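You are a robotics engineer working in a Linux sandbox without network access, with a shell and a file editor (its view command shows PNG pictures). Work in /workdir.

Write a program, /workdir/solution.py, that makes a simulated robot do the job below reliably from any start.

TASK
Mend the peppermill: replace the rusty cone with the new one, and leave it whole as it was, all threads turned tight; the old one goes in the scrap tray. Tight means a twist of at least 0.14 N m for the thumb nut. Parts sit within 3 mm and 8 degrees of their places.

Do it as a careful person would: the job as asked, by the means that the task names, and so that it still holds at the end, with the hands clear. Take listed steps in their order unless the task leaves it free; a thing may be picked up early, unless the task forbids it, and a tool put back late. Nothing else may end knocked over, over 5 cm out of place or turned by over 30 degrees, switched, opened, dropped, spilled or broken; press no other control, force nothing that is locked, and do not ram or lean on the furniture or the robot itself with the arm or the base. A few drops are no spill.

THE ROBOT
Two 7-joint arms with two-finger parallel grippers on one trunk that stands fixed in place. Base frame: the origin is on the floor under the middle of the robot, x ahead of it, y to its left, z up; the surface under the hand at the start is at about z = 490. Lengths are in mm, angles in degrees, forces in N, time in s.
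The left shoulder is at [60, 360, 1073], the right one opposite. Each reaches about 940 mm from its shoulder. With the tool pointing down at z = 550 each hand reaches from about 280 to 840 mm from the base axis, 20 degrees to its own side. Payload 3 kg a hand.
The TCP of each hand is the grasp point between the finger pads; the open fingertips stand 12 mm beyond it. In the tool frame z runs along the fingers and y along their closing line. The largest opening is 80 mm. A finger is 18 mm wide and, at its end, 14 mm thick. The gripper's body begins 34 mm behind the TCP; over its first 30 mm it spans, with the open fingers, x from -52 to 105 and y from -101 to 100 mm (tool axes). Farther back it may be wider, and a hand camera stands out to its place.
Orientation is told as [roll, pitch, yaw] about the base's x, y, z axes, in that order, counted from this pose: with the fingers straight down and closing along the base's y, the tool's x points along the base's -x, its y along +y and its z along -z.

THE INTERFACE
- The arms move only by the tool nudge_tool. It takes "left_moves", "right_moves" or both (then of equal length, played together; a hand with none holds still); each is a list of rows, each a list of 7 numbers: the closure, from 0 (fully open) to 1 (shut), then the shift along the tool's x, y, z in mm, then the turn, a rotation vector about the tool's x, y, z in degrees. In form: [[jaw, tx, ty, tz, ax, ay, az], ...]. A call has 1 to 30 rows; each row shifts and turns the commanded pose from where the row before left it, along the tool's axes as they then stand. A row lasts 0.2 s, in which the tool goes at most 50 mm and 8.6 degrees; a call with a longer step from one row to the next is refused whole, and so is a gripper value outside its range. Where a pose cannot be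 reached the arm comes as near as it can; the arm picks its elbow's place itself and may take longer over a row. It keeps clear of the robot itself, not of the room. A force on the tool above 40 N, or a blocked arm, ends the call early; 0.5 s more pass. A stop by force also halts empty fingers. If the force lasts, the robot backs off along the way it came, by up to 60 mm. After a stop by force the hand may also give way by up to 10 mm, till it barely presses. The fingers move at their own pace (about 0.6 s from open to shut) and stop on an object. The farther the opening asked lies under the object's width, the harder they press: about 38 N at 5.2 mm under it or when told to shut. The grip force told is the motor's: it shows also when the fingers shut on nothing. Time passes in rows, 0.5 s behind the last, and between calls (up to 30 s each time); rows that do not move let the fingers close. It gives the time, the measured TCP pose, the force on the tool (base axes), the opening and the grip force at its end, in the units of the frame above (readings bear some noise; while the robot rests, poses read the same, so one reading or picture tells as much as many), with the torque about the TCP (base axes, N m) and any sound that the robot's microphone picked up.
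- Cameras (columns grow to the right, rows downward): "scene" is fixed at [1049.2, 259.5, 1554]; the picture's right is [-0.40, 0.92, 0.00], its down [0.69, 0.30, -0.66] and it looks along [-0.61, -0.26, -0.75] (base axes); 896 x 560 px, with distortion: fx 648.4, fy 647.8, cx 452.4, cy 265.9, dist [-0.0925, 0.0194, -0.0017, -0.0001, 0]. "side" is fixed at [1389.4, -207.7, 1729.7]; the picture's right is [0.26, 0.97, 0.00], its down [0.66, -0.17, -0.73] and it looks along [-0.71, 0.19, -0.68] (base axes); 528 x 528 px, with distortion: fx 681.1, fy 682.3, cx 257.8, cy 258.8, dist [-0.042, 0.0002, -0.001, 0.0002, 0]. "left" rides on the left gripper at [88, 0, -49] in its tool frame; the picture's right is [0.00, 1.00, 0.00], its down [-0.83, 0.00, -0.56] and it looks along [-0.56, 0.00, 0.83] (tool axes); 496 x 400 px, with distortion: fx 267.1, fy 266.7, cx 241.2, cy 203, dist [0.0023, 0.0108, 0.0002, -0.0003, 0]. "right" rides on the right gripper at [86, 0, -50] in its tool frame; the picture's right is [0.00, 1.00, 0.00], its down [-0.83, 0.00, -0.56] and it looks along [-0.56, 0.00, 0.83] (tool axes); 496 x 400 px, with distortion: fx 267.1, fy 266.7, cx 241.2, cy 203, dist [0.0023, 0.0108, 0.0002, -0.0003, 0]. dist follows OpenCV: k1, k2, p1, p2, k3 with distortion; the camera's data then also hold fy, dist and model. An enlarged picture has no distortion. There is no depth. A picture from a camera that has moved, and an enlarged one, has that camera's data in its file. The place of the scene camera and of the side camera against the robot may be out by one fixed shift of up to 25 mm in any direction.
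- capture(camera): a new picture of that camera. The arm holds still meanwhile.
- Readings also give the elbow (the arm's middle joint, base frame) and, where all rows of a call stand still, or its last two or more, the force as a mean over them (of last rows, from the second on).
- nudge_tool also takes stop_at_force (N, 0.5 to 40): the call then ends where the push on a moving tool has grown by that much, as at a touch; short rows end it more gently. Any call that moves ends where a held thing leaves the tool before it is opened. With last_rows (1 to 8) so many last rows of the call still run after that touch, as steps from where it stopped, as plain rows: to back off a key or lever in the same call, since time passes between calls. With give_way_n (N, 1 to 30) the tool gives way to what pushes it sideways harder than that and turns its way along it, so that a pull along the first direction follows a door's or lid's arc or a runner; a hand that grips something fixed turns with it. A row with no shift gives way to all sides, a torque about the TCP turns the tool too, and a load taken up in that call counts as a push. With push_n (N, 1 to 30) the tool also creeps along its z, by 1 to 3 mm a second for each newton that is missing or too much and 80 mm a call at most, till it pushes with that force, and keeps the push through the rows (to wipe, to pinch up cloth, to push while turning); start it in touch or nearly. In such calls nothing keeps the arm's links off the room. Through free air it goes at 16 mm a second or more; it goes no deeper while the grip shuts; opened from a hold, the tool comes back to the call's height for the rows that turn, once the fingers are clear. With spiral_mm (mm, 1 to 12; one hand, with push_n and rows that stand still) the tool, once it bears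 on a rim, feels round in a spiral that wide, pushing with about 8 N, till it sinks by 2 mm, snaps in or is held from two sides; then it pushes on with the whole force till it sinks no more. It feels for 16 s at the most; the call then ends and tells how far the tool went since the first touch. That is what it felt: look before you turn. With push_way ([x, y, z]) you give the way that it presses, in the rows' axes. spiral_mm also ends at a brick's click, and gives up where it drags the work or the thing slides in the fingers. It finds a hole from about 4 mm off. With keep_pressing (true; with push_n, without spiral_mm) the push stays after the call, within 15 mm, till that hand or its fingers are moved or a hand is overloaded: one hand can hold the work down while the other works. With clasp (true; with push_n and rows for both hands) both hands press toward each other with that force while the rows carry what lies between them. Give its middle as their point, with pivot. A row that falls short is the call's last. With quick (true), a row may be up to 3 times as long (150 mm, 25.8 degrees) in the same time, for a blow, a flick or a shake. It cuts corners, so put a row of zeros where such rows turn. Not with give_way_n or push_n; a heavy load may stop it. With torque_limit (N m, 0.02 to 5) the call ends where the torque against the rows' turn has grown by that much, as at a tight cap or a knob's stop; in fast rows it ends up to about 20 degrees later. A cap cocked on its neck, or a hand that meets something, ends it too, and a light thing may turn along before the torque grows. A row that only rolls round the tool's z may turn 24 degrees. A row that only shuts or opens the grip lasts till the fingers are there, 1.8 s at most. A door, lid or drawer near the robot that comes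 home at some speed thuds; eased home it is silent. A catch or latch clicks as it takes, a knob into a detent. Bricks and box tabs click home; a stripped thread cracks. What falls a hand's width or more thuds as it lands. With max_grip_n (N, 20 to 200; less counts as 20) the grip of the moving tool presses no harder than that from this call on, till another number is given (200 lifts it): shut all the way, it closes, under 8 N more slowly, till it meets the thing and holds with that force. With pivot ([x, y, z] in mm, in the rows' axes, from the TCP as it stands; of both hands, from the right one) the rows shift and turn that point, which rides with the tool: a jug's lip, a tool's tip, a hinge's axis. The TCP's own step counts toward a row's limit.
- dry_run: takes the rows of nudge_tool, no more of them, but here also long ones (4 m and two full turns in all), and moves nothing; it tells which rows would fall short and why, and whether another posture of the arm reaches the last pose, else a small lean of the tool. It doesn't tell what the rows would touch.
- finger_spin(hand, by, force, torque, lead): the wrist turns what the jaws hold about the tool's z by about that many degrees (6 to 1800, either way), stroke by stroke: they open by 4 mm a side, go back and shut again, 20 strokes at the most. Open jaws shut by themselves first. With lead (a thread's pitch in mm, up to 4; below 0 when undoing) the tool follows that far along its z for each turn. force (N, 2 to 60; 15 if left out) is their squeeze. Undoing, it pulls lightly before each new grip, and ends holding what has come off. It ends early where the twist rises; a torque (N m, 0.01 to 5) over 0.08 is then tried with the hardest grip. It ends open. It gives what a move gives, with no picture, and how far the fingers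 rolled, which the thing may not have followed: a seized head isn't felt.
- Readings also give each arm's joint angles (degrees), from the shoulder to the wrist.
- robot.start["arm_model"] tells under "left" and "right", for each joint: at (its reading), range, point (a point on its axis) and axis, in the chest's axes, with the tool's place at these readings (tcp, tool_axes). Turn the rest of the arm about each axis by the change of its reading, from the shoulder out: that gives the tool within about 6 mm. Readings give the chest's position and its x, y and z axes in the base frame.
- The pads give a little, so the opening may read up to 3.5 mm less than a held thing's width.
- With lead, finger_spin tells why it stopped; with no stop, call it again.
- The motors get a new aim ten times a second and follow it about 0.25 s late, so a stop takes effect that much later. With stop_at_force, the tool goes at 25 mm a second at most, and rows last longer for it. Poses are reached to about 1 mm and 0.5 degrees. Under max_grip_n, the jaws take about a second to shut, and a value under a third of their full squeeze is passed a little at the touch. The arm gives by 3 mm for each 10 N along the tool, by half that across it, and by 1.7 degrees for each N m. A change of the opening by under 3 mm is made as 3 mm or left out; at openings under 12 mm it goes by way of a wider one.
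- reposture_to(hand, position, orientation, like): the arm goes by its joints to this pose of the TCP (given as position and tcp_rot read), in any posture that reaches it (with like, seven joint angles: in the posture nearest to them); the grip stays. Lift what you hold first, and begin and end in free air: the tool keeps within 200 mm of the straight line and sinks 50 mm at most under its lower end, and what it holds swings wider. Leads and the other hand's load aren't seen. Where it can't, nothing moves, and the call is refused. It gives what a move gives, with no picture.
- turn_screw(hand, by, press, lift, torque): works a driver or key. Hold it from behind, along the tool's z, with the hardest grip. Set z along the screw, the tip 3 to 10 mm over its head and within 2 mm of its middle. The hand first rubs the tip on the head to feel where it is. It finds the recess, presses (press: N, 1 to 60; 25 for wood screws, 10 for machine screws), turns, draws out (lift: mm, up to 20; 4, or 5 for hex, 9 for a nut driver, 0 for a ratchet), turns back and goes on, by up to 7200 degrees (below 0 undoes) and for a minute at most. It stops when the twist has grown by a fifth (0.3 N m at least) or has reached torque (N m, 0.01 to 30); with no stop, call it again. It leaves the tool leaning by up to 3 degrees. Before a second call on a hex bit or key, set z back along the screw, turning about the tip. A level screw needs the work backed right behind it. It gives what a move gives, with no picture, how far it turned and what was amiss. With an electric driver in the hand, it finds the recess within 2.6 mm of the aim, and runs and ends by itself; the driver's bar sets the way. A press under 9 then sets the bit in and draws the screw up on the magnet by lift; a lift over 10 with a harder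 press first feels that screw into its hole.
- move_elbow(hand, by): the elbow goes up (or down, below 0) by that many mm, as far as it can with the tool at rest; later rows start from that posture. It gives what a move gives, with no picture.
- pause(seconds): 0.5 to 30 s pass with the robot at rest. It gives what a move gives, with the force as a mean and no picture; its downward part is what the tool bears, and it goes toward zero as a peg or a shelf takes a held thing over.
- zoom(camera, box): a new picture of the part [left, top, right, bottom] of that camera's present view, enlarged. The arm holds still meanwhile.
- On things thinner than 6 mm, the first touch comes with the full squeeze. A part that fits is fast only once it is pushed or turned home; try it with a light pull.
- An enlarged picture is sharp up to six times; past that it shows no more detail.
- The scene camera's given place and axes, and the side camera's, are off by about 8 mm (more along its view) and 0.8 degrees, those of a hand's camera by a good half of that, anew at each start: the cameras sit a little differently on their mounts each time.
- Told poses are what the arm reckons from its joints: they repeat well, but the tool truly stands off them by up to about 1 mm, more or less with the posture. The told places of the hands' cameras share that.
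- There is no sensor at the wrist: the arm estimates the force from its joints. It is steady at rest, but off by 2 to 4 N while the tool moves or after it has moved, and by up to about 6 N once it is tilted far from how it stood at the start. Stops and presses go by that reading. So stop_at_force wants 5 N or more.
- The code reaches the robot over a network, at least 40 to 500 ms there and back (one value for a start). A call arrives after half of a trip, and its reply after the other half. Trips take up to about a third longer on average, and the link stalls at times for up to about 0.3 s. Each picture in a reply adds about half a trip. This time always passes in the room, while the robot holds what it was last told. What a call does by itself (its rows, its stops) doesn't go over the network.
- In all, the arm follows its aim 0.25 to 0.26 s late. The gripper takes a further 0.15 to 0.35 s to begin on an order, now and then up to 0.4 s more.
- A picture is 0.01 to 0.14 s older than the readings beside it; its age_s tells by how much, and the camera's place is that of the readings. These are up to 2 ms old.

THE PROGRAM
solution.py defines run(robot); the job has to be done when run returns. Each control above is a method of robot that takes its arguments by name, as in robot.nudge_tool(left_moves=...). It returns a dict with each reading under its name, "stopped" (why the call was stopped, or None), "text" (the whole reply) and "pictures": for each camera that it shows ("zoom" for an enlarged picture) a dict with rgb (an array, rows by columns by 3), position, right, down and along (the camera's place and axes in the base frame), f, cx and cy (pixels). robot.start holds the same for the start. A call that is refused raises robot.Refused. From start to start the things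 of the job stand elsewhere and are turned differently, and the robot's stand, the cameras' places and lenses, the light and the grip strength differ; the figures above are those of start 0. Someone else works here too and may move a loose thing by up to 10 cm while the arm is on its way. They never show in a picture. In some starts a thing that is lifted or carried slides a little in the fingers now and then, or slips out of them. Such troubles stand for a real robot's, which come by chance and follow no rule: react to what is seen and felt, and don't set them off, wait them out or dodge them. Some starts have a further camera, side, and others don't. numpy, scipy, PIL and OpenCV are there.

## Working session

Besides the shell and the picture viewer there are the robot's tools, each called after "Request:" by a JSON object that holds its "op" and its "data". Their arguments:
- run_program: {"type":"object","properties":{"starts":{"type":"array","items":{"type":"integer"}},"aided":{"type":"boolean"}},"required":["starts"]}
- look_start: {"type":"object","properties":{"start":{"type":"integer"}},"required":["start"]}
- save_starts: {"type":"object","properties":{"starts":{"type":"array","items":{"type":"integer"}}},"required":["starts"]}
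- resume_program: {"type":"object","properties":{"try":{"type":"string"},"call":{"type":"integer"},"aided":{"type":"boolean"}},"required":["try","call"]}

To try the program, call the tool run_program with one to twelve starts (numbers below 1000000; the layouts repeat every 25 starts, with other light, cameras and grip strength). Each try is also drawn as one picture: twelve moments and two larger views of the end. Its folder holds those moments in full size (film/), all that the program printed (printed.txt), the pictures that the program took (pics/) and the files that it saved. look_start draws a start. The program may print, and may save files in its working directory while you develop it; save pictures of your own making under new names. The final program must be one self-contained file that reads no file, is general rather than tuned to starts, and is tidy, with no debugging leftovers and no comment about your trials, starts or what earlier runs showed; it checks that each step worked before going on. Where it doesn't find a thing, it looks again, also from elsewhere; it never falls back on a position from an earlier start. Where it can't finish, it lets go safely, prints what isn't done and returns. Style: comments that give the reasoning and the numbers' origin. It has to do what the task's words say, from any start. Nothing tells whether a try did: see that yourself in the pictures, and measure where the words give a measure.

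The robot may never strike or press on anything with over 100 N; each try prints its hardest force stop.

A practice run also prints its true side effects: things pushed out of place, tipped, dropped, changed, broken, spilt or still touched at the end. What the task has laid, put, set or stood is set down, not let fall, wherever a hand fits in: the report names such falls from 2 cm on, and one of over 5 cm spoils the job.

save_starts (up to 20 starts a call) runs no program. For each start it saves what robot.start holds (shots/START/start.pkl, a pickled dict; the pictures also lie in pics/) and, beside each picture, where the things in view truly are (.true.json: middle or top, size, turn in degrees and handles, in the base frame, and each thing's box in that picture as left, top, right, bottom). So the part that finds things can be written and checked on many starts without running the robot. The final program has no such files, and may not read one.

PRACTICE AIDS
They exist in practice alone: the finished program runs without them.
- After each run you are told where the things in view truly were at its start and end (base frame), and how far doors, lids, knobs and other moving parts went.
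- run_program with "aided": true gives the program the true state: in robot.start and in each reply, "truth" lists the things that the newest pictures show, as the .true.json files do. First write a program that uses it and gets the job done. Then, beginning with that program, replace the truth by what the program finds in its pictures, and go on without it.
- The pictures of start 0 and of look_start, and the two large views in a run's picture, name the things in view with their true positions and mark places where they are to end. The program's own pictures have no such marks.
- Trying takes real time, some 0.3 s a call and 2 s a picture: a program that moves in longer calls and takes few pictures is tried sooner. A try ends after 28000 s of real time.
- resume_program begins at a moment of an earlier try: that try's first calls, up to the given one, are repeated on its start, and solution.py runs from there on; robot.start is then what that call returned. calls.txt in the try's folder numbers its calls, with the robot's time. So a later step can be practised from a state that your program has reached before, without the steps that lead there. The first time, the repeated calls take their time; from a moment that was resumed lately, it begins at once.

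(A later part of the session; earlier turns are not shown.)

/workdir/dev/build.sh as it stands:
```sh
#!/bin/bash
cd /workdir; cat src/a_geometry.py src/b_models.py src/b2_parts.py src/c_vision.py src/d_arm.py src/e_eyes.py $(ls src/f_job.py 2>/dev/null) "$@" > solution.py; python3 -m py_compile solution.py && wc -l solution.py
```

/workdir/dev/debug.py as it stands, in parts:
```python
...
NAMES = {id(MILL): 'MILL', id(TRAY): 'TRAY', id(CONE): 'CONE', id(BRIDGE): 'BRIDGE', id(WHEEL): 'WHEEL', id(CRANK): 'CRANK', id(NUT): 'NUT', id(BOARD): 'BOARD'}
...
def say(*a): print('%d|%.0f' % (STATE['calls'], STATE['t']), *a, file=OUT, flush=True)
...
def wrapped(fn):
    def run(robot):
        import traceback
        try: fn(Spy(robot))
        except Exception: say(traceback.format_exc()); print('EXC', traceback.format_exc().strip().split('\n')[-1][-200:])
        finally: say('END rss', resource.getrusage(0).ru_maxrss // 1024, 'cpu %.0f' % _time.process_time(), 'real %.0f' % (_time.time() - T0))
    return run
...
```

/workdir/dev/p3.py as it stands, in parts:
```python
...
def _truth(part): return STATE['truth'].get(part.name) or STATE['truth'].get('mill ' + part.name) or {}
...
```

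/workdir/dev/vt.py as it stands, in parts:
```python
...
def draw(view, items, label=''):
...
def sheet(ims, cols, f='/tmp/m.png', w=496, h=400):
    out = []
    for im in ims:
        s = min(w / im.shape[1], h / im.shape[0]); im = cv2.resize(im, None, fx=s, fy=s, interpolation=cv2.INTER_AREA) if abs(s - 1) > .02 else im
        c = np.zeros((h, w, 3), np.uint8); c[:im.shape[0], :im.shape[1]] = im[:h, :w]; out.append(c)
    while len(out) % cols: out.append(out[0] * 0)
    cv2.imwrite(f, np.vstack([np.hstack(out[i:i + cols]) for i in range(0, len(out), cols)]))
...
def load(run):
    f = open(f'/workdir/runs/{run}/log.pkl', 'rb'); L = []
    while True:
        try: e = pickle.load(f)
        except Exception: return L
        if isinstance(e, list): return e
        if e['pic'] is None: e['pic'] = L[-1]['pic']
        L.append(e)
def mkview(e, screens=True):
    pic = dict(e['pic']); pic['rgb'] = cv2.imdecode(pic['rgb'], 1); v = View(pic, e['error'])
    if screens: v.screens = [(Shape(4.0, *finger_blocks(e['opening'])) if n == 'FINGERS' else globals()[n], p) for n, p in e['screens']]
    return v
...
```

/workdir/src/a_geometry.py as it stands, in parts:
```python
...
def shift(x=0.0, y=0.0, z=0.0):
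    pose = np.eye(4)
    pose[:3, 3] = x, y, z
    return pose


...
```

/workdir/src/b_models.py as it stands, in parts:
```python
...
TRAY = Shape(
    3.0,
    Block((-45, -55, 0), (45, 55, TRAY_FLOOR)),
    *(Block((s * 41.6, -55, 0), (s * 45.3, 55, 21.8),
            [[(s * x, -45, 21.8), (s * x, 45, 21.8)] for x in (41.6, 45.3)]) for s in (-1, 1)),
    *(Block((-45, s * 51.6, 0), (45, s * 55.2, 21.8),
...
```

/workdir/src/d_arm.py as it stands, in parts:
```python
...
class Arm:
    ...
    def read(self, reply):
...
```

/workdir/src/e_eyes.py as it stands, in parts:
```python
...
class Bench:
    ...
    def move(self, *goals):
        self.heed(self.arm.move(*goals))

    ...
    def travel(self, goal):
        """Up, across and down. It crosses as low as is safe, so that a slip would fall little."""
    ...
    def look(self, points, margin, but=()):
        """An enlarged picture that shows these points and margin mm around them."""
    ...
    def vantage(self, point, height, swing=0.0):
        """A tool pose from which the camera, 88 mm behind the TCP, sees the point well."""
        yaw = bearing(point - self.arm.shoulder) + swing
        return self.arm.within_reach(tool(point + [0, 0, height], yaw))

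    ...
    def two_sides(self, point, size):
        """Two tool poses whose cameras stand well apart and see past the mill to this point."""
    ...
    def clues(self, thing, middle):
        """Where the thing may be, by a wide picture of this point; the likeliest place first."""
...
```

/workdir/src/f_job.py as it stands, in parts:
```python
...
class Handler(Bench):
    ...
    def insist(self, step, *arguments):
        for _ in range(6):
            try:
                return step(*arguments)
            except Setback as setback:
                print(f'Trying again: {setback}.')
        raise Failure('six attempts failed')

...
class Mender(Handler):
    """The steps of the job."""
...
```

```bash
cd /workdir; grep -h "LYING" runs/022_*/log.txt | sed -e 's/  */ /g' | cut -c1-210 | head -90
```

```text
26|59 LYING scrap tray at [802. -96. 793.] score 0.34 [725.43 -77.43 776.76 y90.1 t19.1] gap -8.9 truth [729.0, -72.0, 795.0] tilt 0 off [-3.6 -1.9 -7.9] 8s
30|71 LYING scrap tray at [667. -77. 793.] score 0.51 [728.83 -70.97 783.43 y90.9 t0.0] gap -1.1 truth [729.0, -72.0, 795.0] tilt 0 off [-0.2 1. -0.7] 11s
34|86 LYING scrap tray at [719. 37. 793.] score 0.23 [695.82 27.73 763.82 y0.2 t0.0] gap -6.7 truth [729.0, -72.0, 795.0] tilt 0 off [-33.2 99.7 -20.3] 9s
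38|101 LYING scrap tray at [644. 62. 793.] score 0.25 [695.04 26.73 763.05 y-179.8 t0.0] gap -7.5 truth [729.0, -72.0, 795.0] tilt 0 off [-34. 98.7 -21. ] 10s
42|117 LYING scrap tray at [932. 87. 793.] score 0.13 [990.19 72.18 792.05 y-179.3 t14.5] gap -3.4 truth [729.0, -72.0, 795.0] tilt 0 off [258.5 143.9 7.6] 13s
46|132 LYING scrap tray at [779. 63. 897.] score 0.21 [789.95 15.04 891.38 y88.3 t0.0] gap -4.2 truth [729.0, -72.0, 795.0] tilt 0 off [ 60.9 87. 107.3] 11s
52|150 LYING new cone at [775. 272. 793.] score 0.56 [765.75 272.35 785.77 y48.0 t0.0] gap 1.2 truth [765.0, 272.0, 806.0] tilt 0 off [0.8 0.3 1.8] 17s
56|169 LYING new cone at [927. 288. 793.] score 0.17 [941.48 322.90 787.38 y93.8 t83.0] gap 0.3 truth [765.0, 272.0, 806.0] tilt 0 off [198.3 52.3 -15.9] 20s
60|186 LYING new cone at [702. 154. 793.] score -0.16 [680.46 101.19 788.58 y66.2 t104.1] gap -9.5 truth [765.0, 272.0, 806.0] tilt 0 off [ -65.7 -180.8 -22.8] 15s
64|201 LYING new cone at [748. 142. 897.] score 0.30 [725.85 161.46 920.66 y91.7 t118.0] gap -0.6 truth [765.0, 272.0, 806.0] tilt 0 off [ -19.7 -110.4 104.3] 15s
68|219 LYING new cone at [677. 304. 793.] score 0.13 [674.63 291.69 814.10 y-58.7 t126.3] gap -0.5 truth [765.0, 272.0, 806.0] tilt 0 off [-105.4 10.3 -4.9] 14s
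72|237 LYING new cone at [787. 175. 793.] score -0.31 [837.86 117.79 777.37 y-129.9 t87.0] gap -9.9 truth [765.0, 272.0, 806.0] tilt 0 off [ 56. -140.1 -27.5] 12s
76|252 LYING new cone at [803. 118. 897.] score 0.24 [821.32 138.96 915.56 y-115.6 t120.0] gap -2.6 truth [765.0, 272.0, 806.0] tilt 0 off [ 38.9 -125.3 98.6] 10s
80|266 LYING new cone at [764. 103. 949.] score 0.21 [807.05 68.62 951.46 y-113.3 t77.2] gap 0.8 truth [765.0, 272.0, 806.0] tilt 0 off [ 22.4 -194.8 150.3] 12s
84|284 LYING new cone at [650. 189. 793.] score 0.14 [645.85 227.37 799.12 y-94.9 t115.5] gap -0.7 truth [765.0, 272.0, 806.0] tilt 0 off [-138.9 -43.1 -16.4] 14s
88|300 LYING new cone at [724. 88. 897.] score 0.38 [732.57 20.57 910.56 y156.1 t79.9] gap 0.3 truth [765.0, 272.0, 806.0] tilt 0 off [ -23.6 -231.6 108.4] 13s
155|441 LYING thumb nut at [595. 156. 793.] score 0.74 [603.00 151.14 772.11 y-120.1 t0.0] gap 1.6 truth [603.0, 151.0, 781.0] tilt 0 off [-0. 0.1 2.3] 10s
199|540 LYING setting wheel at [638. 190. 793.] score 0.71 [639.36 188.42 778.71 y-77.8 t25.2] gap -0.1 truth [637.0, 188.0, 782.0] tilt 25 off [0.2 0.4 1.2] 10s
290|728 LYING bridge at [502. 218. 792.] score 0.71 [511.99 201.38 770.92 y111.6 t0.0] gap 0.5 truth [512.0, 201.0, 776.0] tilt 0 off [-0. 0.4 1.4] 19s
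326|815 LYING setting wheel at [749. 143. 897.] score 0.68 [728.95 129.16 902.64 y90.1 t0.0] gap -0.1 truth [729.0, 129.0, 907.0] tilt 0 off [-0.1 0.2 0.6] 8s
26|53 LYING scrap tray at [746. -83. 792.] score 0.65 [677.99 -46.31 782.36 y87.7 t0.0] gap -1.5 truth [678.0, -46.0, 795.0] tilt 0 off [-0. -0.3 -1.7] 7s
32|70 LYING new cone at [737. 339. 792.] score 0.59 [739.18 343.84 787.64 y176.2 t103.7] gap 0.9 truth [741.0, 366.0, 782.0] tilt 104 off [-0.6 -0.8 0.4] 13s
36|86 LYING new cone at [891. 304. 792.] score 0.14 [883.43 334.24 802.52 y-80.2 t134.0] gap -2.5 truth [741.0, 366.0, 782.0] tilt 104 off [127. -35.4 5.2] 15s
40|102 LYING new cone at [662. 114. 792.] score 0.18 [611.43 146.73 801.31 y87.1 t91.2] gap 0.7 truth [741.0, 366.0, 782.0] tilt 104 off [-107.6 -220.4 18.9] 13s
44|116 LYING new cone at [707. 109. 896.] score 0.30 [692.05 134.97 910.16 y89.5 t114.4] gap -2.1 truth [741.0, 366.0, 782.0] tilt 104 off [ -28.9 -231.7 119.1] 16s
48|133 LYING new cone at [767. 107. 896.] score 0.27 [739.26 141.95 914.53 y-2.2 t92.0] gap -2.9 truth [741.0, 366.0, 782.0] tilt 104 off [ -2.6 -246. 131.7] 16s
52|149 LYING new cone at [736. 78. 948.] score 0.21 [716.45 58.07 924.25 y4.6 t77.4] gap -1.3 truth [741.0, 366.0, 782.0] tilt 104 off [ -22.8 -329.3 147. ] 19s
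56|166 LYING new cone at [607. 119. 792.] score 0.25 [613.88 151.36 800.45 y87.6 t102.3] gap -0.4 truth [741.0, 366.0, 782.0] tilt 104 off [-105.6 -215.5 13.8] 16s
60|182 LYING new cone at [705. 49. 896.] score 0.24 [661.61 22.13 882.92 y176.6 t109.2] gap -0.2 truth [741.0, 366.0, 782.0] tilt 104 off [ -78. -323.1 93.7] 13s
64|197 LYING new cone at [765. 47. 896.] score 0.24 [751.04 76.07 923.19 y-4.7 t76.6] gap -3.9 truth [741.0, 366.0, 782.0] tilt 104 off [ 8.5 -311.3 146.3] 10s
68|211 LYING new cone at [659. 22. 792.] score 0.11 [643.52 15.32 798.95 y71.7 t82.5] gap -1.8 truth [741.0, 366.0, 782.0] tilt 104 off [ -76.8 -357.5 19.8] 12s
149|370 LYING crank at [613. 302. 792.] score 0.19 [618.06 309.21 781.87 y-92.1 t105.3] gap -7.3 truth [526.0, 162.0, 783.0] tilt 78 off [ 71.4 108.2 -6.5] 28s
153|402 LYING crank at [497. 169. 792.] score 0.67 [564.72 184.10 782.46 y-177.2 t79.0] gap 1.0 truth [526.0, 162.0, 783.0] tilt 78 off [-0.1 0.6 0.9] 33s
221|557 LYING rusty cone at [695. 7. 792.] score 0.25 [710.41 -3.58 810.64 y-1.9 t87.2] gap -1.8 truth [678.0, -47.0, 810.0] tilt 0 off [31.7 21.5 1.7] 12s
225|574 LYING rusty cone at [609. -54. 792.] score 0.32 [638.74 -45.74 800.85 y-5.8 t74.1] gap -1.6 truth [678.0, -47.0, 810.0] tilt 0 off [-41.1 -19.8 -3.1] 11s
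229|590 LYING rusty cone at [678. -46. 800.] score 0.71 [677.91 -46.90 787.66 y72.0 t0.0] gap 1.3 truth [678.0, -47.0, 810.0] tilt 0 off [-0.1 0.1 -0.3] 12s
292|708 LYING bridge at [461. 81. 791.] score 0.63 [464.32 62.04 770.46 y88.2 t0.0] gap 1.0 truth [464.0, 62.0, 776.0] tilt 0 off [0.3 0. 1. ] 20s
308|753 LYING bridge at [386. 133. 791.] score 0.66 [387.83 115.07 770.58 y87.7 t0.0] gap 1.1 truth [388.0, 115.0, 776.0] tilt 0 off [-0.2 0.1 1.1] 18s
358|856 LYING crank at [560. 191. 791.] score 0.77 [562.93 190.24 771.43 y-179.0 t2.5] gap 1.6 truth [523.0, 189.0, 789.0] tilt 3 off [-0.6 0.5 0.6] 26s
26|52 LYING scrap tray at [713. -31. 793.] score 0.60 [772.87 -27.44 785.64 y90.6 t0.0] gap 1.0 truth [775.0, -28.0, 795.0] tilt 0 off [-2.1 0.6 1.5] 6s
32|68 LYING new cone at [814. 389. 793.] score 0.56 [828.29 367.47 788.39 y178.5 t103.6] gap 0.8 truth [829.0, 389.0, 782.0] tilt 104 off [-0.1 -0.2 1.2] 13s
36|86 LYING new cone at [706. 333. 793.] score 0.13 [693.41 303.07 799.05 y-82.3 t113.7] gap -2.1 truth [829.0, 389.0, 782.0] tilt 104 off [-155.5 -88.8 8.2] 15s
40|101 LYING new cone at [720. 185. 793.] score 0.11 [700.64 151.19 778.95 y89.8 t87.1] gap -8.4 truth [829.0, 389.0, 782.0] tilt 104 off [-106.4 -237.9 -1.9] 13s
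44|116 LYING new cone at [972. 330. 793.] score 0.19 [969.07 349.04 799.22 y178.4 t105.6] gap 0.4 truth [829.0, 389.0, 782.0] tilt 104 off [140.7 -18.8 11.3] 17s
48|134 LYING new cone at [826. 195. 897.] score 0.18 [846.85 122.04 890.30 y168.3 t104.9] gap -1.2 truth [829.0, 389.0, 782.0] tilt 104 off [ 22.1 -246.1 102.7] 17s
52|148 LYING new cone at [766. 194. 897.] score 0.36 [796.92 228.26 897.56 y0.6 t92.1] gap -4.4 truth [829.0, 389.0, 782.0] tilt 104 off [ -31.8 -182.7 114.8] 17s
56|165 LYING new cone at [797. 164. 949.] score 0.22 [798.40 163.30 943.86 y29.8 t114.6] gap -3.5 truth [829.0, 389.0, 782.0] tilt 104 off [ -21.1 -243.3 152.7] 15s
60|181 LYING new cone at [827. 135. 897.] score 0.20 [844.75 111.48 902.67 y-86.0 t103.8] gap -1.2 truth [829.0, 389.0, 782.0] tilt 104 off [ -5.6 -278.9 115.4] 11s
64|195 LYING new cone at [767. 134. 897.] score 0.18 [793.64 100.16 887.93 y-90.5 t78.0] gap -1.0 truth [829.0, 389.0, 782.0] tilt 104 off [ -56.9 -288.8 110.5] 11s
147|347 LYING crank at [716. 192. 793.] score 0.10 [693.96 287.73 788.66 y-89.5 t84.3] gap -7.0 truth [705.0, 28.0, 788.0] tilt 141 off [ 9.2 220.6 -5.4] 25s
151|378 LYING crank at [727. 36. 793.] score 0.70 [664.58 11.78 789.27 y7.5 t139.8] gap -1.1 truth [705.0, 28.0, 788.0] tilt 141 off [0.7 0.6 0.6] 32s
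209|524 LYING setting wheel at [621. 152. 793.] score 0.59 [621.13 153.12 771.22 y-147.5 t0.0] gap 0.7 truth [621.0, 154.0, 775.0] tilt 0 off [ 0.1 -0.9 1.2] 10s
213|540 LYING setting wheel at [701. -53. 793.] score 0.22 [727.79 -75.97 779.73 y0.1 t77.8] gap -8.4 truth [621.0, 154.0, 775.0] tilt 0 off [ 106.8 -234.9 5.8] 11s
217|555 LYING setting wheel at [766. 131. 897.] score 0.36 [757.62 87.98 872.31 y-178.3 t106.6] gap -0.4 truth [621.0, 154.0, 775.0] tilt 0 off [136.5 -61.2 95.9] 12s
221|571 LYING setting wheel at [765. 191. 897.] score 0.15 [794.69 214.64 903.13 y179.8 t90.0] gap -0.5 truth [621.0, 154.0, 775.0] tilt 0 off [173.7 65.6 128.1] 11s
225|586 LYING setting wheel at [699. 326. 793.] score 0.19 [729.52 357.52 797.09 y0.2 t78.0] gap 2.8 truth [621.0, 154.0, 775.0] tilt 0 off [108.5 198.6 23.1] 13s
229|601 LYING setting wheel at [796. 162. 949.] score 0.22 [797.51 181.27 961.63 y-84.0 t81.4] gap 2.0 truth [621.0, 154.0, 775.0] tilt 0 off [171.6 26.7 187.4] 10s
233|616 LYING setting wheel at [695. 67. 793.] score 0.17 [725.49 83.86 814.70 y-178.8 t93.4] gap 1.4 truth [621.0, 154.0, 775.0] tilt 0 off [104.4 -65.1 39.4] 10s
237|629 LYING setting wheel at [716. 202. 793.] score 0.30 [738.48 207.83 791.06 y-88.4 t97.5] gap -7.5 truth [621.0, 154.0, 775.0] tilt 0 off [112.5 53.7 15.4] 9s
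241|642 LYING setting wheel at [694. 275. 793.] score 0.22 [712.80 309.00 800.07 y-90.0 t80.5] gap -2.3 truth [621.0, 154.0, 775.0] tilt 0 off [ 86.9 155. 25.9] 10s
245|657 LYING setting wheel at [826. 132. 897.] score 0.18 [843.20 117.79 889.52 y-132.1 t102.5] gap 0.3 truth [621.0, 154.0, 775.0] tilt 0 off [218.6 -32.9 113.4] 10s
353|869 LYING setting wheel at [618. 116. 793.] score 0.58 [621.11 114.98 771.56 y29.8 t0.0] gap 0.2 truth [621.0, 115.0, 775.0] tilt 0 off [ 0.1 -0. 1.6] 11s
357|885 LYING setting wheel at [698. -55. 793.] score 0.18 [736.66 -53.25 816.90 y-89.5 t64.8] gap -1.4 truth [621.0, 115.0, 775.0] tilt 0 off [ 111.1 -168.3 44. ] 10s
361|900 LYING setting wheel at [691. 317. 793.] score 0.25 [723.40 333.62 805.15 y-180.0 t87.0] gap 2.5 truth [621.0, 115.0, 775.0] tilt 0 off [102.4 223.6 30.4] 11s
365|916 LYING setting wheel at [692. 94. 793.] score 0.15 [684.34 65.50 796.95 y86.9 t65.7] gap -1.3 truth [621.0, 115.0, 775.0] tilt 0 off [ 67.9 -49.8 24. ] 11s
369|932 LYING setting wheel at [691. 275. 793.] score 0.14 [711.32 285.95 790.84 y-89.9 t81.0] gap -6.8 truth [621.0, 115.0, 775.0] tilt 0 off [ 85.4 170.9 16.6] 12s
373|948 LYING setting wheel at [693. 191. 793.] score 0.30 [714.12 157.58 802.33 y-89.9 t79.3] gap 0.0 truth [621.0, 115.0, 775.0] tilt 0 off [88.2 42.6 28.3] 10s
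377|963 LYING setting wheel at [692. 44. 793.] score 0.15 [684.62 31.83 796.94 y91.7 t64.0] gap -0.9 truth [621.0, 115.0, 775.0] tilt 0 off [ 68.1 -83. 24.1] 10s
381|978 LYING setting wheel at [766. 131. 897.] score 0.31 [756.47 87.10 870.33 y-178.5 t106.5] gap -0.8 truth [621.0, 115.0, 775.0] tilt 0 off [135.3 -23.1 93.9] 10s
385|993 LYING setting wheel at [764. 191. 897.] score 0.19 [789.98 214.50 908.68 y-179.0 t88.5] gap -0.8 truth [621.0, 115.0, 775.0] tilt 0 off [168.9 104.5 133.8] 10s
389|1008 LYING setting wheel at [795. 161. 949.] score 0.21 [797.75 181.33 962.78 y-82.4 t82.3] gap 2.3 truth [621.0, 115.0, 775.0] tilt 0 off [171.8 65.7 188.5] 12s
422|1073 LYING crank at [699. 321. 793.] score 0.34 [657.69 264.91 773.49 y-157.8 t2.5] gap 1.6 truth [620.0, 248.0, 789.0] tilt 3 off [0.2 1.6 2.7] 25s
426|1104 LYING crank at [638. 265. 793.] score 0.69 [657.06 263.34 772.21 y-156.6 t2.5] gap 0.3 truth [620.0, 248.0, 789.0] tilt 3 off [-0.1 -0.8 1.4] 31s
26|62 LYING scrap tray at [ 818. -147. 793.] score 0.39 [734.52 -117.26 787.02 y6.0 t0.0] gap -2.0 truth [742.0, -129.0, 795.0] tilt 0 off [-7.5 11.7 2.9] 8s
30|76 LYING scrap tray at [704. -80. 793.] score 0.46 [745.76 -135.15 770.77 y95.8 t7.2] gap -7.0 truth [742.0, -129.0, 795.0] tilt 0 off [ 3.5 -4.8 -13.4] 11s
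34|91 LYING scrap tray at [790. 123. 793.] score 0.17 [858.62 208.40 796.33 y97.2 t11.1] gap -1.9 truth [742.0, -129.0, 795.0] tilt 0 off [118.2 336. 12. ] 11s
38|106 LYING scrap tray at [937. -54. 793.] score 0.21 [886.35 -9.79 791.75 y3.9 t0.0] gap -1.8 truth [742.0, -129.0, 795.0] tilt 0 off [144.3 119.2 7.6] 10s
42|120 LYING scrap tray at [746. -24. 897.] score 0.27 [758.53 -55.04 873.11 y-172.8 t7.8] gap -4.0 truth [742.0, -129.0, 795.0] tilt 0 off [15.1 74.1 88.9] 11s
46|135 LYING scrap tray at [637. 42. 793.] score 0.36 [698.04 -34.71 762.63 y-173.9 t0.0] gap -8.0 truth [742.0, -129.0, 795.0] tilt 0 off [-44. 94.3 -21.5] 13s
52|155 LYING new cone at [811. 127. 793.] score 0.58 [798.66 134.26 785.46 y132.0 t0.0] gap 0.9 truth [799.0, 134.0, 806.0] tilt 0 off [-0.3 0.3 1.5] 17s
56|173 LYING new cone at [905. 251. 793.] score 0.18 [913.41 253.52 815.52 y-90.9 t130.4] gap -2.5 truth [799.0, 134.0, 806.0] tilt 0 off [ 97.8 121.4 -4.7] 20s
60|192 LYING new cone at [639. 94. 793.] score 0.11 [651.69 49.42 800.99 y95.4 t103.7] gap -7.4 truth [799.0, 134.0, 806.0] tilt 0 off [-126.1 -82.3 -10.2] 17s
64|210 LYING new cone at [786. 51. 897.] score 0.24 [793.04 79.11 907.44 y-77.9 t117.5] gap 0.8 truth [799.0, 134.0, 806.0] tilt 0 off [-24.9 -59.6 91.3] 15s
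68|228 LYING new cone at [680. 242. 793.] score 0.13 [720.08 261.83 790.57 y-73.8 t61.2] gap 1.1 truth [799.0, 134.0, 806.0] tilt 0 off [-97.5 122.6 -4.8] 13s
72|246 LYING new cone at [729. 34. 897.] score 0.30 [706.60 53.14 904.54 y107.4 t118.2] gap 0.9 truth [799.0, 134.0, 806.0] tilt 0 off [-73.9 -75.1 88.2] 11s
76|261 LYING new cone at [766. 14. 949.] score 0.20 [794.17 -37.54 945.52 y-164.5 t105.5] gap -1.5 truth [799.0, 134.0, 806.0] tilt 0 off [ -10.6 -151.1 133.6] 12s
80|278 LYING new cone at [804. -6. 897.] score 0.19 [767.58 -5.33 914.07 y1.6 t66.3] gap -2.7 truth [799.0, 134.0, 806.0] tilt 0 off [ -30.9 -159.5 116.9] 10s
84|292 LYING new cone at [746. -24. 897.] score 0.29 [724.64 -42.23 912.64 y96.2 t117.5] gap -3.8 truth [799.0, 134.0, 806.0] tilt 0 off [ -55. -174.1 96.5] 11s
150|430 LYING thumb nut at [583. 65. 792.] score 0.76 [590.97 61.86 771.67 y100.2 t0.0] gap 1.4 truth [591.0, 62.0, 781.0] tilt 0 off [-0. -0.1 1.8] 12s
165|469 LYING thumb nut at [584. 63. 792.] score 0.74 [592.70 58.15 771.33 y100.1 t0.0] gap 1.1 truth [593.0, 58.0, 781.0] tilt 0 off [-0.3 0.2 1.5] 11s
```

```bash
cd /workdir; sed -n '/# ----- loose things/,$p' /tmp/src_pre_general/e_eyes.py; grep -n "tray" /tmp/src_pre_general/b2_parts.py; grep -h "search\|TRAY" runs/019_*/log.txt 2>/dev/null | head; grep -h "TRAY" runs/017_*/log.txt | head -40
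```

```text
    # ----- loose things

    def floors(self, thing, point):
        """The heights on which a thing may rest near a point that is good to about 20 mm."""
        edge = BOARD.pieces[0].outside(apply(inv(self.board), point))
        heights = [height for height, there in ((self.mill[2, 3], edge < 30),
                                                (self.table(), edge > -20)) if there]
        if thing is not tray and self.over_tray(point):
            return [self.loose[tray][2, 3] + TRAY_FLOOR]
        return heights

    def over_tray(self, point):
        return tray in self.loose and TRAY_INSIDE.outside(apply(inv(self.loose[tray]), point)) < 0

    def see_close(self, thing, pose, half):
        """The thing's pose within half mm of this one, from an enlarged picture, or None."""
        rest, period = thing.rest(pose)
        view = self.look(apply(pose, thing.shape.points), half, but=[thing])
        yaw = bearing((pose @ inv(rest))[:3, 0])
        poses = [shift(*pose[:2, 3], floor) @ turn(z=yaw + swing) @ rest
                 for floor in self.floors(thing, apply(pose, thing.shape.middle))
                 for swing in (np.arange(-16, 17, 4) if period else [0])]
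        lean = 3.0 if period else 0.3
        share, pose = locate(view, thing.shape, poses, half, [5, 5, 0.5, lean, lean, 5])
        return pose if share > FOUND and view.in_sight(thing.shape, pose) > 0.5 else None

    def see_lying(self, thing, point):
        """The thing's pose if it lies at about this point, turned any way; else None."""
        shape = thing.shape
        view = self.look([point], 2 * shape.size + 5, but=[thing])
        hits = [(FOUND, None)]
        for rest, period in thing.rests:
            centred = shift(*-apply(rest, shape.middle)[:2]) @ rest
            poses = [shift(*point[:2], floor) @ turn(z=yaw) @ centred
                     for floor in self.floors(thing, point)
                     for yaw in np.arange(0, period or 1, 300 / shape.size)]
            lean = 3.0 if period else 0.3
            share, pose = locate(view, shape, poses, shape.size, [5, 5, 1, lean, lean, 8], tries=4)
            points = apply(pose, shape.points)
            if view.in_sight(shape, pose) > 0.6 and all(
                    other.gap(apply(inv(at), points)).min() > -3
                    for other, at in self.things(but=[BOARD])):
                hits.append((share, pose))
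        pose = max(hits, key=lambda hit: hit[0])[1]
        return None if pose is None else self.see_close(thing, pose, 4)

    def search(self, thing, around):
        """Look for a thing near a point from two sides, then farther out."""
        self.searches += 1
        if self.searches > 12:
            raise Failure(f'the {thing.name} keeps getting lost')
        self.loose.pop(thing, None)
        self.lost[thing] = around
        outer = [(0, 250), (0, -250), (-220, 0), (200, 0), (-220, 300), (-220, -300)]
        for offset, swing in itertools.product([(0, 0)] + outer, (0, -130)):
            middle = np.array([*(around[:2] + offset), self.mill[2, 3]])
            if not 300 < apart(shift(*middle), shift(*self.arm.shoulder)) < 1000:
                continue
            self.travel(self.vantage(middle, 300, swing))
            points, strength = oddities(self.look([middle], 1000), thing.shape.size, middle[2] + 8)
            distance = np.linalg.norm(points - middle, axis=1)
            order = np.argsort(-np.minimum(strength, 0.8) / (100 + distance))
            for point in points[order][distance[order] < 270][:10]:
                pose = self.see_lying(thing, point)
                if pose is not None:
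                    self.loose[thing] = pose
                    del self.lost[thing]
                    return
        raise Failure(f'the {thing.name} was not found')

    def find_lost(self, part):
        """A part that slipped may have slid back down the spindle, or lie on the table."""
        last = self.lost[part]
        self.arm.grip(40.0)
        if apart(shift(*last), self.mill) < 100:
            self.travel(self.vantage(self.mill[:3, 3], LOOK_HEIGHT))
            self.see_mill()
            sweep = np.vstack([apply(self.mill @ shift(z=part.seat) @ turn(z=yaw), part.shape.points)
                               for yaw in range(0, 360, 90)])
            yaws = range(0, part.period, 3) if part in (crank, bridge) else [0]
            share, pose = self.see_on_spindle(self.look(sweep, 10), part, yaws,
                                              [0] if part is crank else range(10))
            if share > FOUND:
                self.stack[part] = pose
                del self.lost[part]
                return
        self.search(part, last)
58:tray = Thing('scrap tray', TRAY, [(UPRIGHT, 180)])
23|45 SEE see_lying TRAY 0.61 [632.84 -93.11 784.19 y89.9 t1.5] 53.4s
24|45 SEE see_close TRAY 0.69 [632.98 -89.69 783.97 y89.6 t0.9] 0.1s
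141|280 SEE see_close TRAY 0.78 [632.30 -89.67 784.72 y89.7 t0.6] 0.6s
23|47 SEE see_lying TRAY 0.63 [622.55 -65.61 784.30 y87.5 t1.6] 54.0s
24|47 SEE see_close TRAY 0.57 [622.68 -65.69 784.17 y87.6 t1.0] 0.2s
23|46 SEE see_lying TRAY 0.83 [691.73 -185.40 783.53 y94.5 t0.4] 58.4s
24|46 SEE see_close TRAY 0.60 [691.81 -185.36 783.34 y94.3 t0.4] 0.6s
142|295 SEE see_close TRAY 0.74 [691.65 -188.69 783.37 y94.5 t1.1] 0.4s
23|45 SEE see_lying TRAY 0.79 [680.18 -191.31 771.18 y95.0 t1.2] 53.0s
24|45 SEE see_close TRAY 0.60 [677.82 -188.54 784.82 y94.8 t0.3] 0.1s
140|273 SEE see_close TRAY 0.71 [671.14 -188.88 785.13 y95.1 t0.7] 0.5s
23|48 SEE see_lying TRAY 0.79 [730.05 -111.66 785.33 y88.4 t3.1] 33.4s
24|48 SEE see_close TRAY 0.69 [730.77 -112.06 784.31 y89.1 t0.9] 1.1s
141|305 SEE see_close TRAY 0.62 [730.41 -113.18 784.21 y89.1 t0.8] 0.2s
23|49 SEE see_lying TRAY 0.80 [627.31 -59.17 768.99 y92.4 t0.7] 45.7s
24|49 SEE see_close TRAY 0.79 [624.42 -55.05 783.19 y92.3 t1.0] 0.8s
141|314 SEE see_close TRAY 0.74 [624.45 -55.46 783.90 y92.5 t0.8] 0.3s
23|48 SEE see_lying TRAY 0.63 [680.29 -82.83 785.43 y88.7 t4.6] 48.0s
24|48 SEE see_close TRAY 0.76 [680.76 -86.57 784.59 y88.8 t3.8] 0.9s
140|298 SEE see_close TRAY 0.52 [683.35 -89.03 770.05 y88.7 t3.0] 0.2s
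147|309 SEE see_close TRAY 0.57 [683.17 -89.97 770.22 y88.8 t1.6] 0.2s
154|319 SEE see_close TRAY 0.52 [683.21 -89.65 770.13 y88.8 t1.9] 0.5s
161|330 SEE see_close TRAY 0.50 [683.53 -89.85 770.10 y88.8 t1.7] 0.3s
168|340 SEE see_close TRAY 0.52 [683.39 -89.71 770.18 y88.8 t1.8] 0.5s
175|350 SEE see_close TRAY 0.65 [685.99 -86.56 784.02 y88.8 t2.4] 0.4s
25|61 SEE see_lying TRAY 0.84 [708.08 -128.42 770.23 y100.1 t1.2] 57.4s
26|61 SEE see_close TRAY 0.48 [704.30 -125.20 770.55 y99.5 t3.4] 0.7s
142|337 SEE see_close TRAY 0.69 [700.81 -122.34 784.48 y100.2 t0.7] 0.4s
23|49 SEE see_lying TRAY 0.54 [724.51 -95.89 770.68 y88.3 t2.5] 24.2s
24|49 SEE see_close TRAY 0.44 [724.97 -92.49 784.75 y88.9 t2.1] 0.5s
25|49 SEE see_lying TRAY 0.54 [724.98 -90.80 784.76 y88.7 t4.1] 27.8s
26|49 SEE see_close TRAY 0.28 [721.83 -91.46 784.66 y88.9 t3.0] 0.8s
27|49 SEE see_lying TRAY 0.59 [728.96 -92.62 784.60 y88.9 t2.6] 54.2s
28|49 SEE see_close TRAY 0.47 [725.22 -92.95 784.69 y88.4 t0.6] 0.1s
158|350 SEE see_close TRAY 0.53 [724.52 -100.02 783.74 y88.6 t0.5] 0.5s
23|46 SEE see_lying TRAY 0.46 [786.46 -42.27 770.91 y87.7 t0.5] 52.9s
24|46 SEE see_close TRAY 0.35 [786.57 -42.08 770.84 y87.8 t0.6] 0.2s
25|46 SEE see_lying TRAY 0.67 [677.54 -26.55 784.56 y88.0 t1.3] 21.8s
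26|46 SEE see_close TRAY 0.71 [677.55 -26.49 784.67 y87.8 t0.5] 0.1s
143|299 SEE see_close TRAY 0.54 [679.88 -29.32 770.46 y88.2 t3.5] 0.2s
```

```bash
cd /workdir; cat > /tmp/t1.py <<'E'
exec(open('/workdir/dev/vt.py').read())
ims=[]
for run in ('022_start1','022_start10','022_start4','022_start6'):
    L=[e for e in load(run) if e['tag']=='sweep' and e['thing']=='scrap tray'][:4]
    for e in L[:3]:
        v=mkview(e); t=e['truth'].get('scrap tray')
        print(run,e['call'],e['point'],e['half'],t and (t['centre'],t.get('yaw'),t.get('turn')), v.rgb.shape)
        ims.append(draw(v,[(TRAY,e['pose'])],run))
sheet(ims,4)
print(t)
E
python3 /tmp/t1.py
```

```text
022_start1 24 [801.82 -95.67 792.56] 90.08259151834096 ([729.0, -72.0, 795.0], -90.0, None) (394, 496, 3)
022_start1 26 [801.82 -95.67 792.56] 90.08259151834096 ([729.0, -72.0, 795.0], -90.0, None) (394, 496, 3)
022_start1 28 [666.66 -76.69 792.56] 90.08259151834096 ([729.0, -72.0, 795.0], -90.0, None) (394, 496, 3)
022_start10 24 [746.44 -83.37 791.83] 90.08259151834096 ([678.0, -46.0, 795.0], -92.0, None) (394, 496, 3)
022_start10 26 [746.44 -83.37 791.83] 90.08259151834096 ([678.0, -46.0, 795.0], -92.0, None) (394, 496, 3)
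022_start4 24 [712.56 -31.11 792.63] 90.08259151834096 ([775.0, -28.0, 795.0], -90.0, None) (394, 496, 3)
022_start4 26 [712.56 -31.11 792.63] 90.08259151834096 ([775.0, -28.0, 795.0], -90.0, None) (394, 496, 3)
022_start6 24 [ 818.42 -146.86  792.59] 90.08259151834096 ([742.0, -129.0, 795.0], -84.0, None) (394, 496, 3)
022_start6 26 [ 818.42 -146.86  792.59] 90.08259151834096 ([742.0, -129.0, 795.0], -84.0, None) (394, 496, 3)
022_start6 28 [703.63 -79.68 792.59] 90.08259151834096 ([742.0, -129.0, 795.0], -84.0, None) (394, 496, 3)
{'name': 'scrap tray', 'centre': [742.0, -129.0, 795.0], 'size': [90.0, 110.0, 22.0], 'yaw': -84.0, 'tilt': 0, 'foot_top_z': [784.0, 806.0]}
```

View /tmp/m.png

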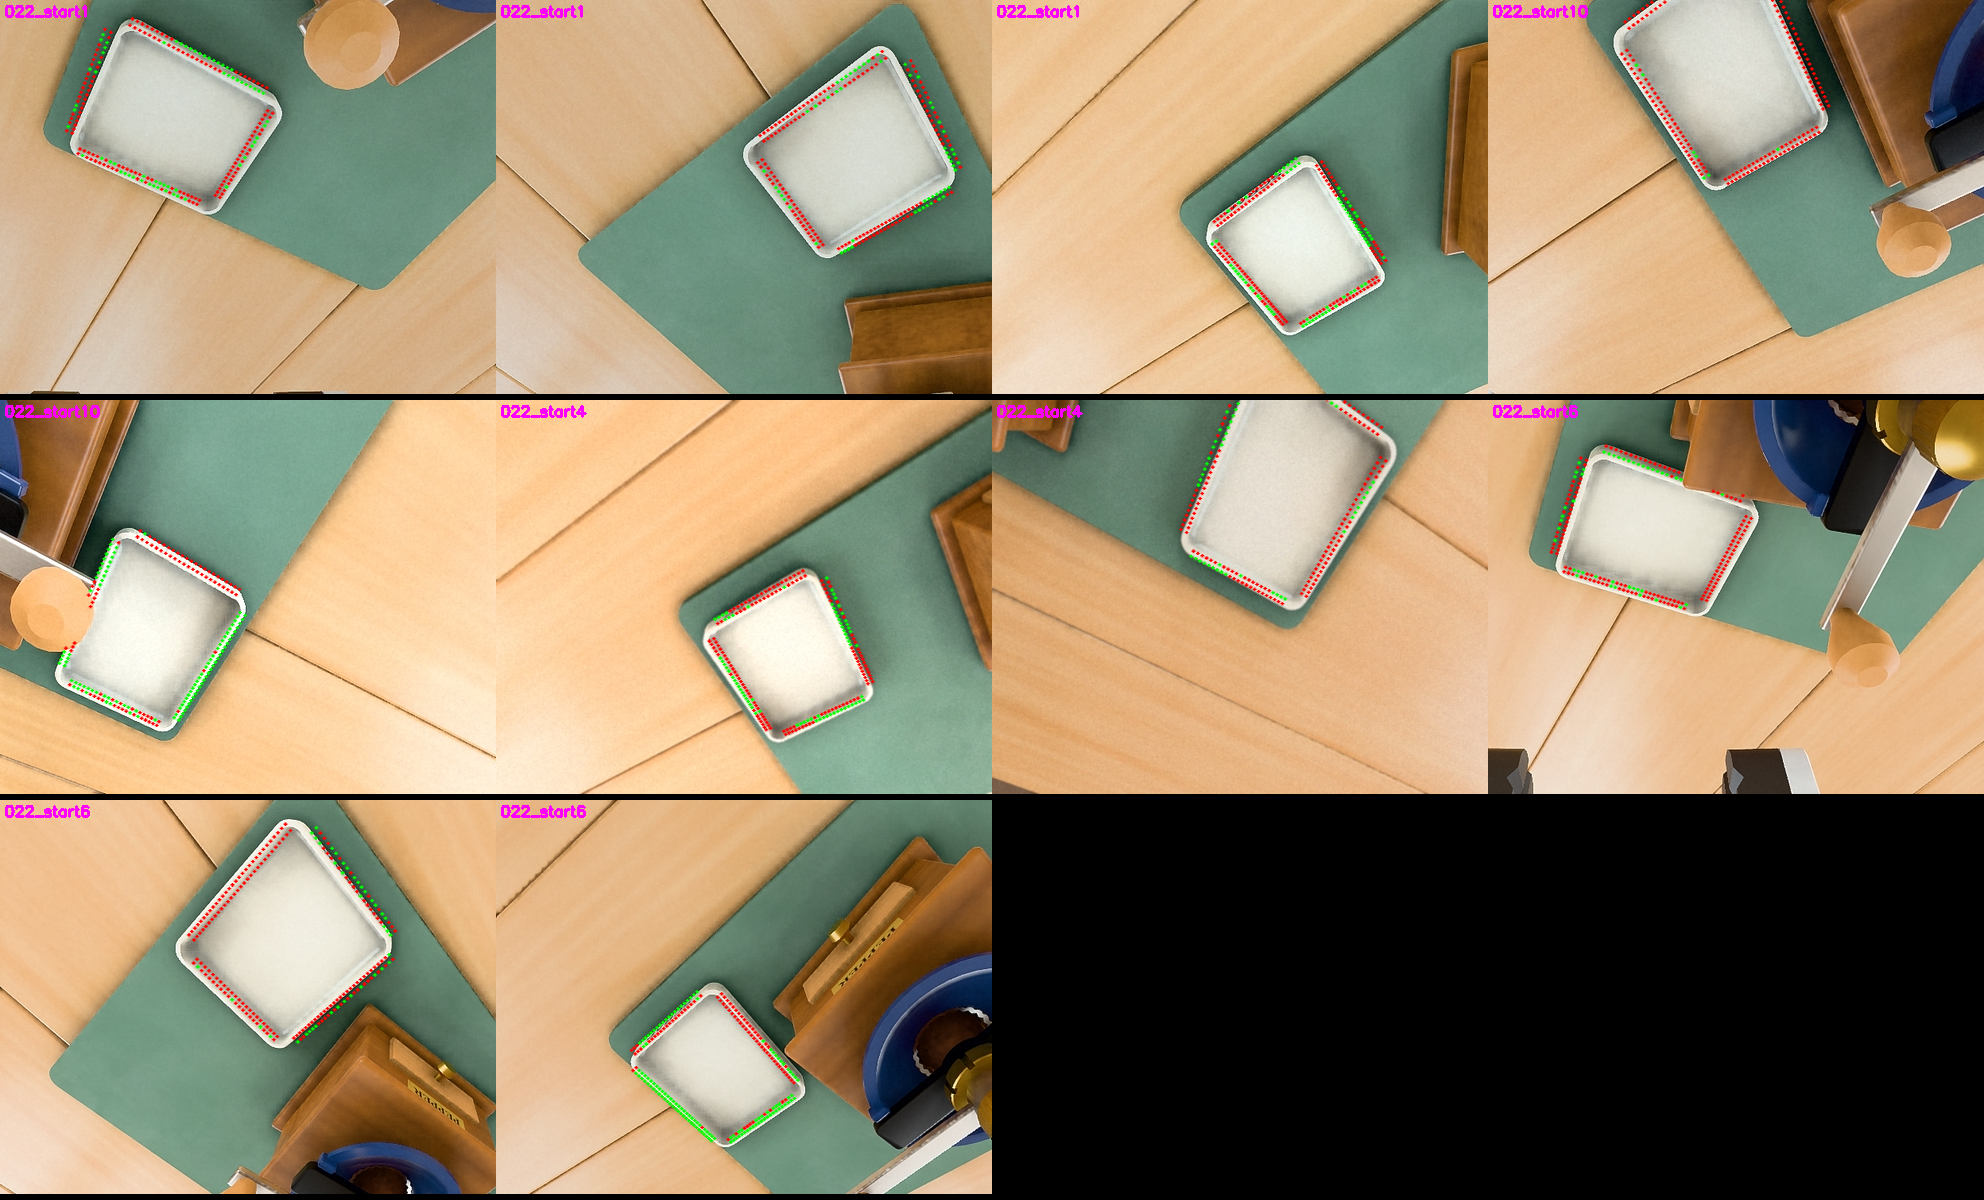

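```bash
cd /workdir; cat dev/h1.py | head -60; cat > dev/h3.py <<'E'

# ---- probe: collect the views that the tray search would take
def _probe(robot):
    m = Mender(robot)
    m.other.move(shift(-100, -230, 0) @ m.other.aim)
    m.insist(m.calibrate)
    m.search = lambda *a: None
    m.insist(m.take_stock)
    f = open('drops.pkl', 'wb')
    def pack(v):
        pic = dict(v.picture); pic['rgb'] = cv2.imencode('.png', pic['rgb'])[1]
        return dict(pic=pic, error=v.error, screens=[(NAMES.get(id(s), 'FINGERS'), p) for s, p in v.screens], opening=m.arm.opening)
    for thing, off, n in ((tray, -150, 2), (new_cone, 150, 1)):
        middle = m.mill[:3, 3] + [0, off, 0]
        m.travel(m.vantage(middle, 300, 0))
        tried = []
        for point in m.clues(thing, middle):
            if len(tried) < n and all(np.linalg.norm(point - old) > thing.shape.size for old in tried):
                tried.append(point); views = []
                half = thing.shape.size + 18
                for pose in m.two_sides(point, thing.shape.size):
                    m.travel(pose); views.append(pack(m.look([point], half + 0.7 * thing.shape.size, but=[thing])))
                pickle.dump(dict(part=thing.name, point=point, views=views, truth=dict(STATE['truth']), mill=m.mill, board=m.board, stack={k.name: v for k, v in m.stack.items()}), f); f.flush()
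                say('CLUE', thing.name, point, _truth(thing).get('centre'))
run = wrapped(_probe)
E
dev/build.sh dev/debug.py dev/h3.py
```

```text
def probe(robot):
    arm = Arm(robot, 'left'); other = Arm(robot, 'right')
    other.move(shift(-100, -230, 0) @ other.aim)
    eye = np.array(robot.start['pictures']['scene']['position'])
    at = np.array([660.0, 230, 1040]); out = []
    sight = at + [-40, 0, 40] - eye; sight /= np.linalg.norm(sight)
    z = np.array([0, 0, -1.0]); z -= sight * (z @ sight); z /= np.linalg.norm(z)
    base = shift(*at); base[:3, :3] = np.c_[sight, np.cross(z, sight), z]
    lens = View(robot.start['pictures']['scene'])
    arm.asked = 40
    for a in (0, 45, 90, 135, -45, -90, -135):
        arm.move(base @ turn(z=a))
        u = lens.pixels(apply(inv(lens.pose), at - 70 * z))
        box = np.round([u[0] - 224, u[1] - 140, u[0] + 224, u[1] + 140]); box = np.clip(box, 0, [895, 559, 895, 559]).astype(int).tolist()
        pic = robot.zoom(camera='scene', box=box)['pictures']['zoom']
        out.append(dict(pic=dict(pic), pose=arm.pose.copy(), a=a, opening=arm.opening))
    pickle.dump(out, open('hand.pkl', 'wb'))
run = wrapped(probe)
1905 solution.py
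```

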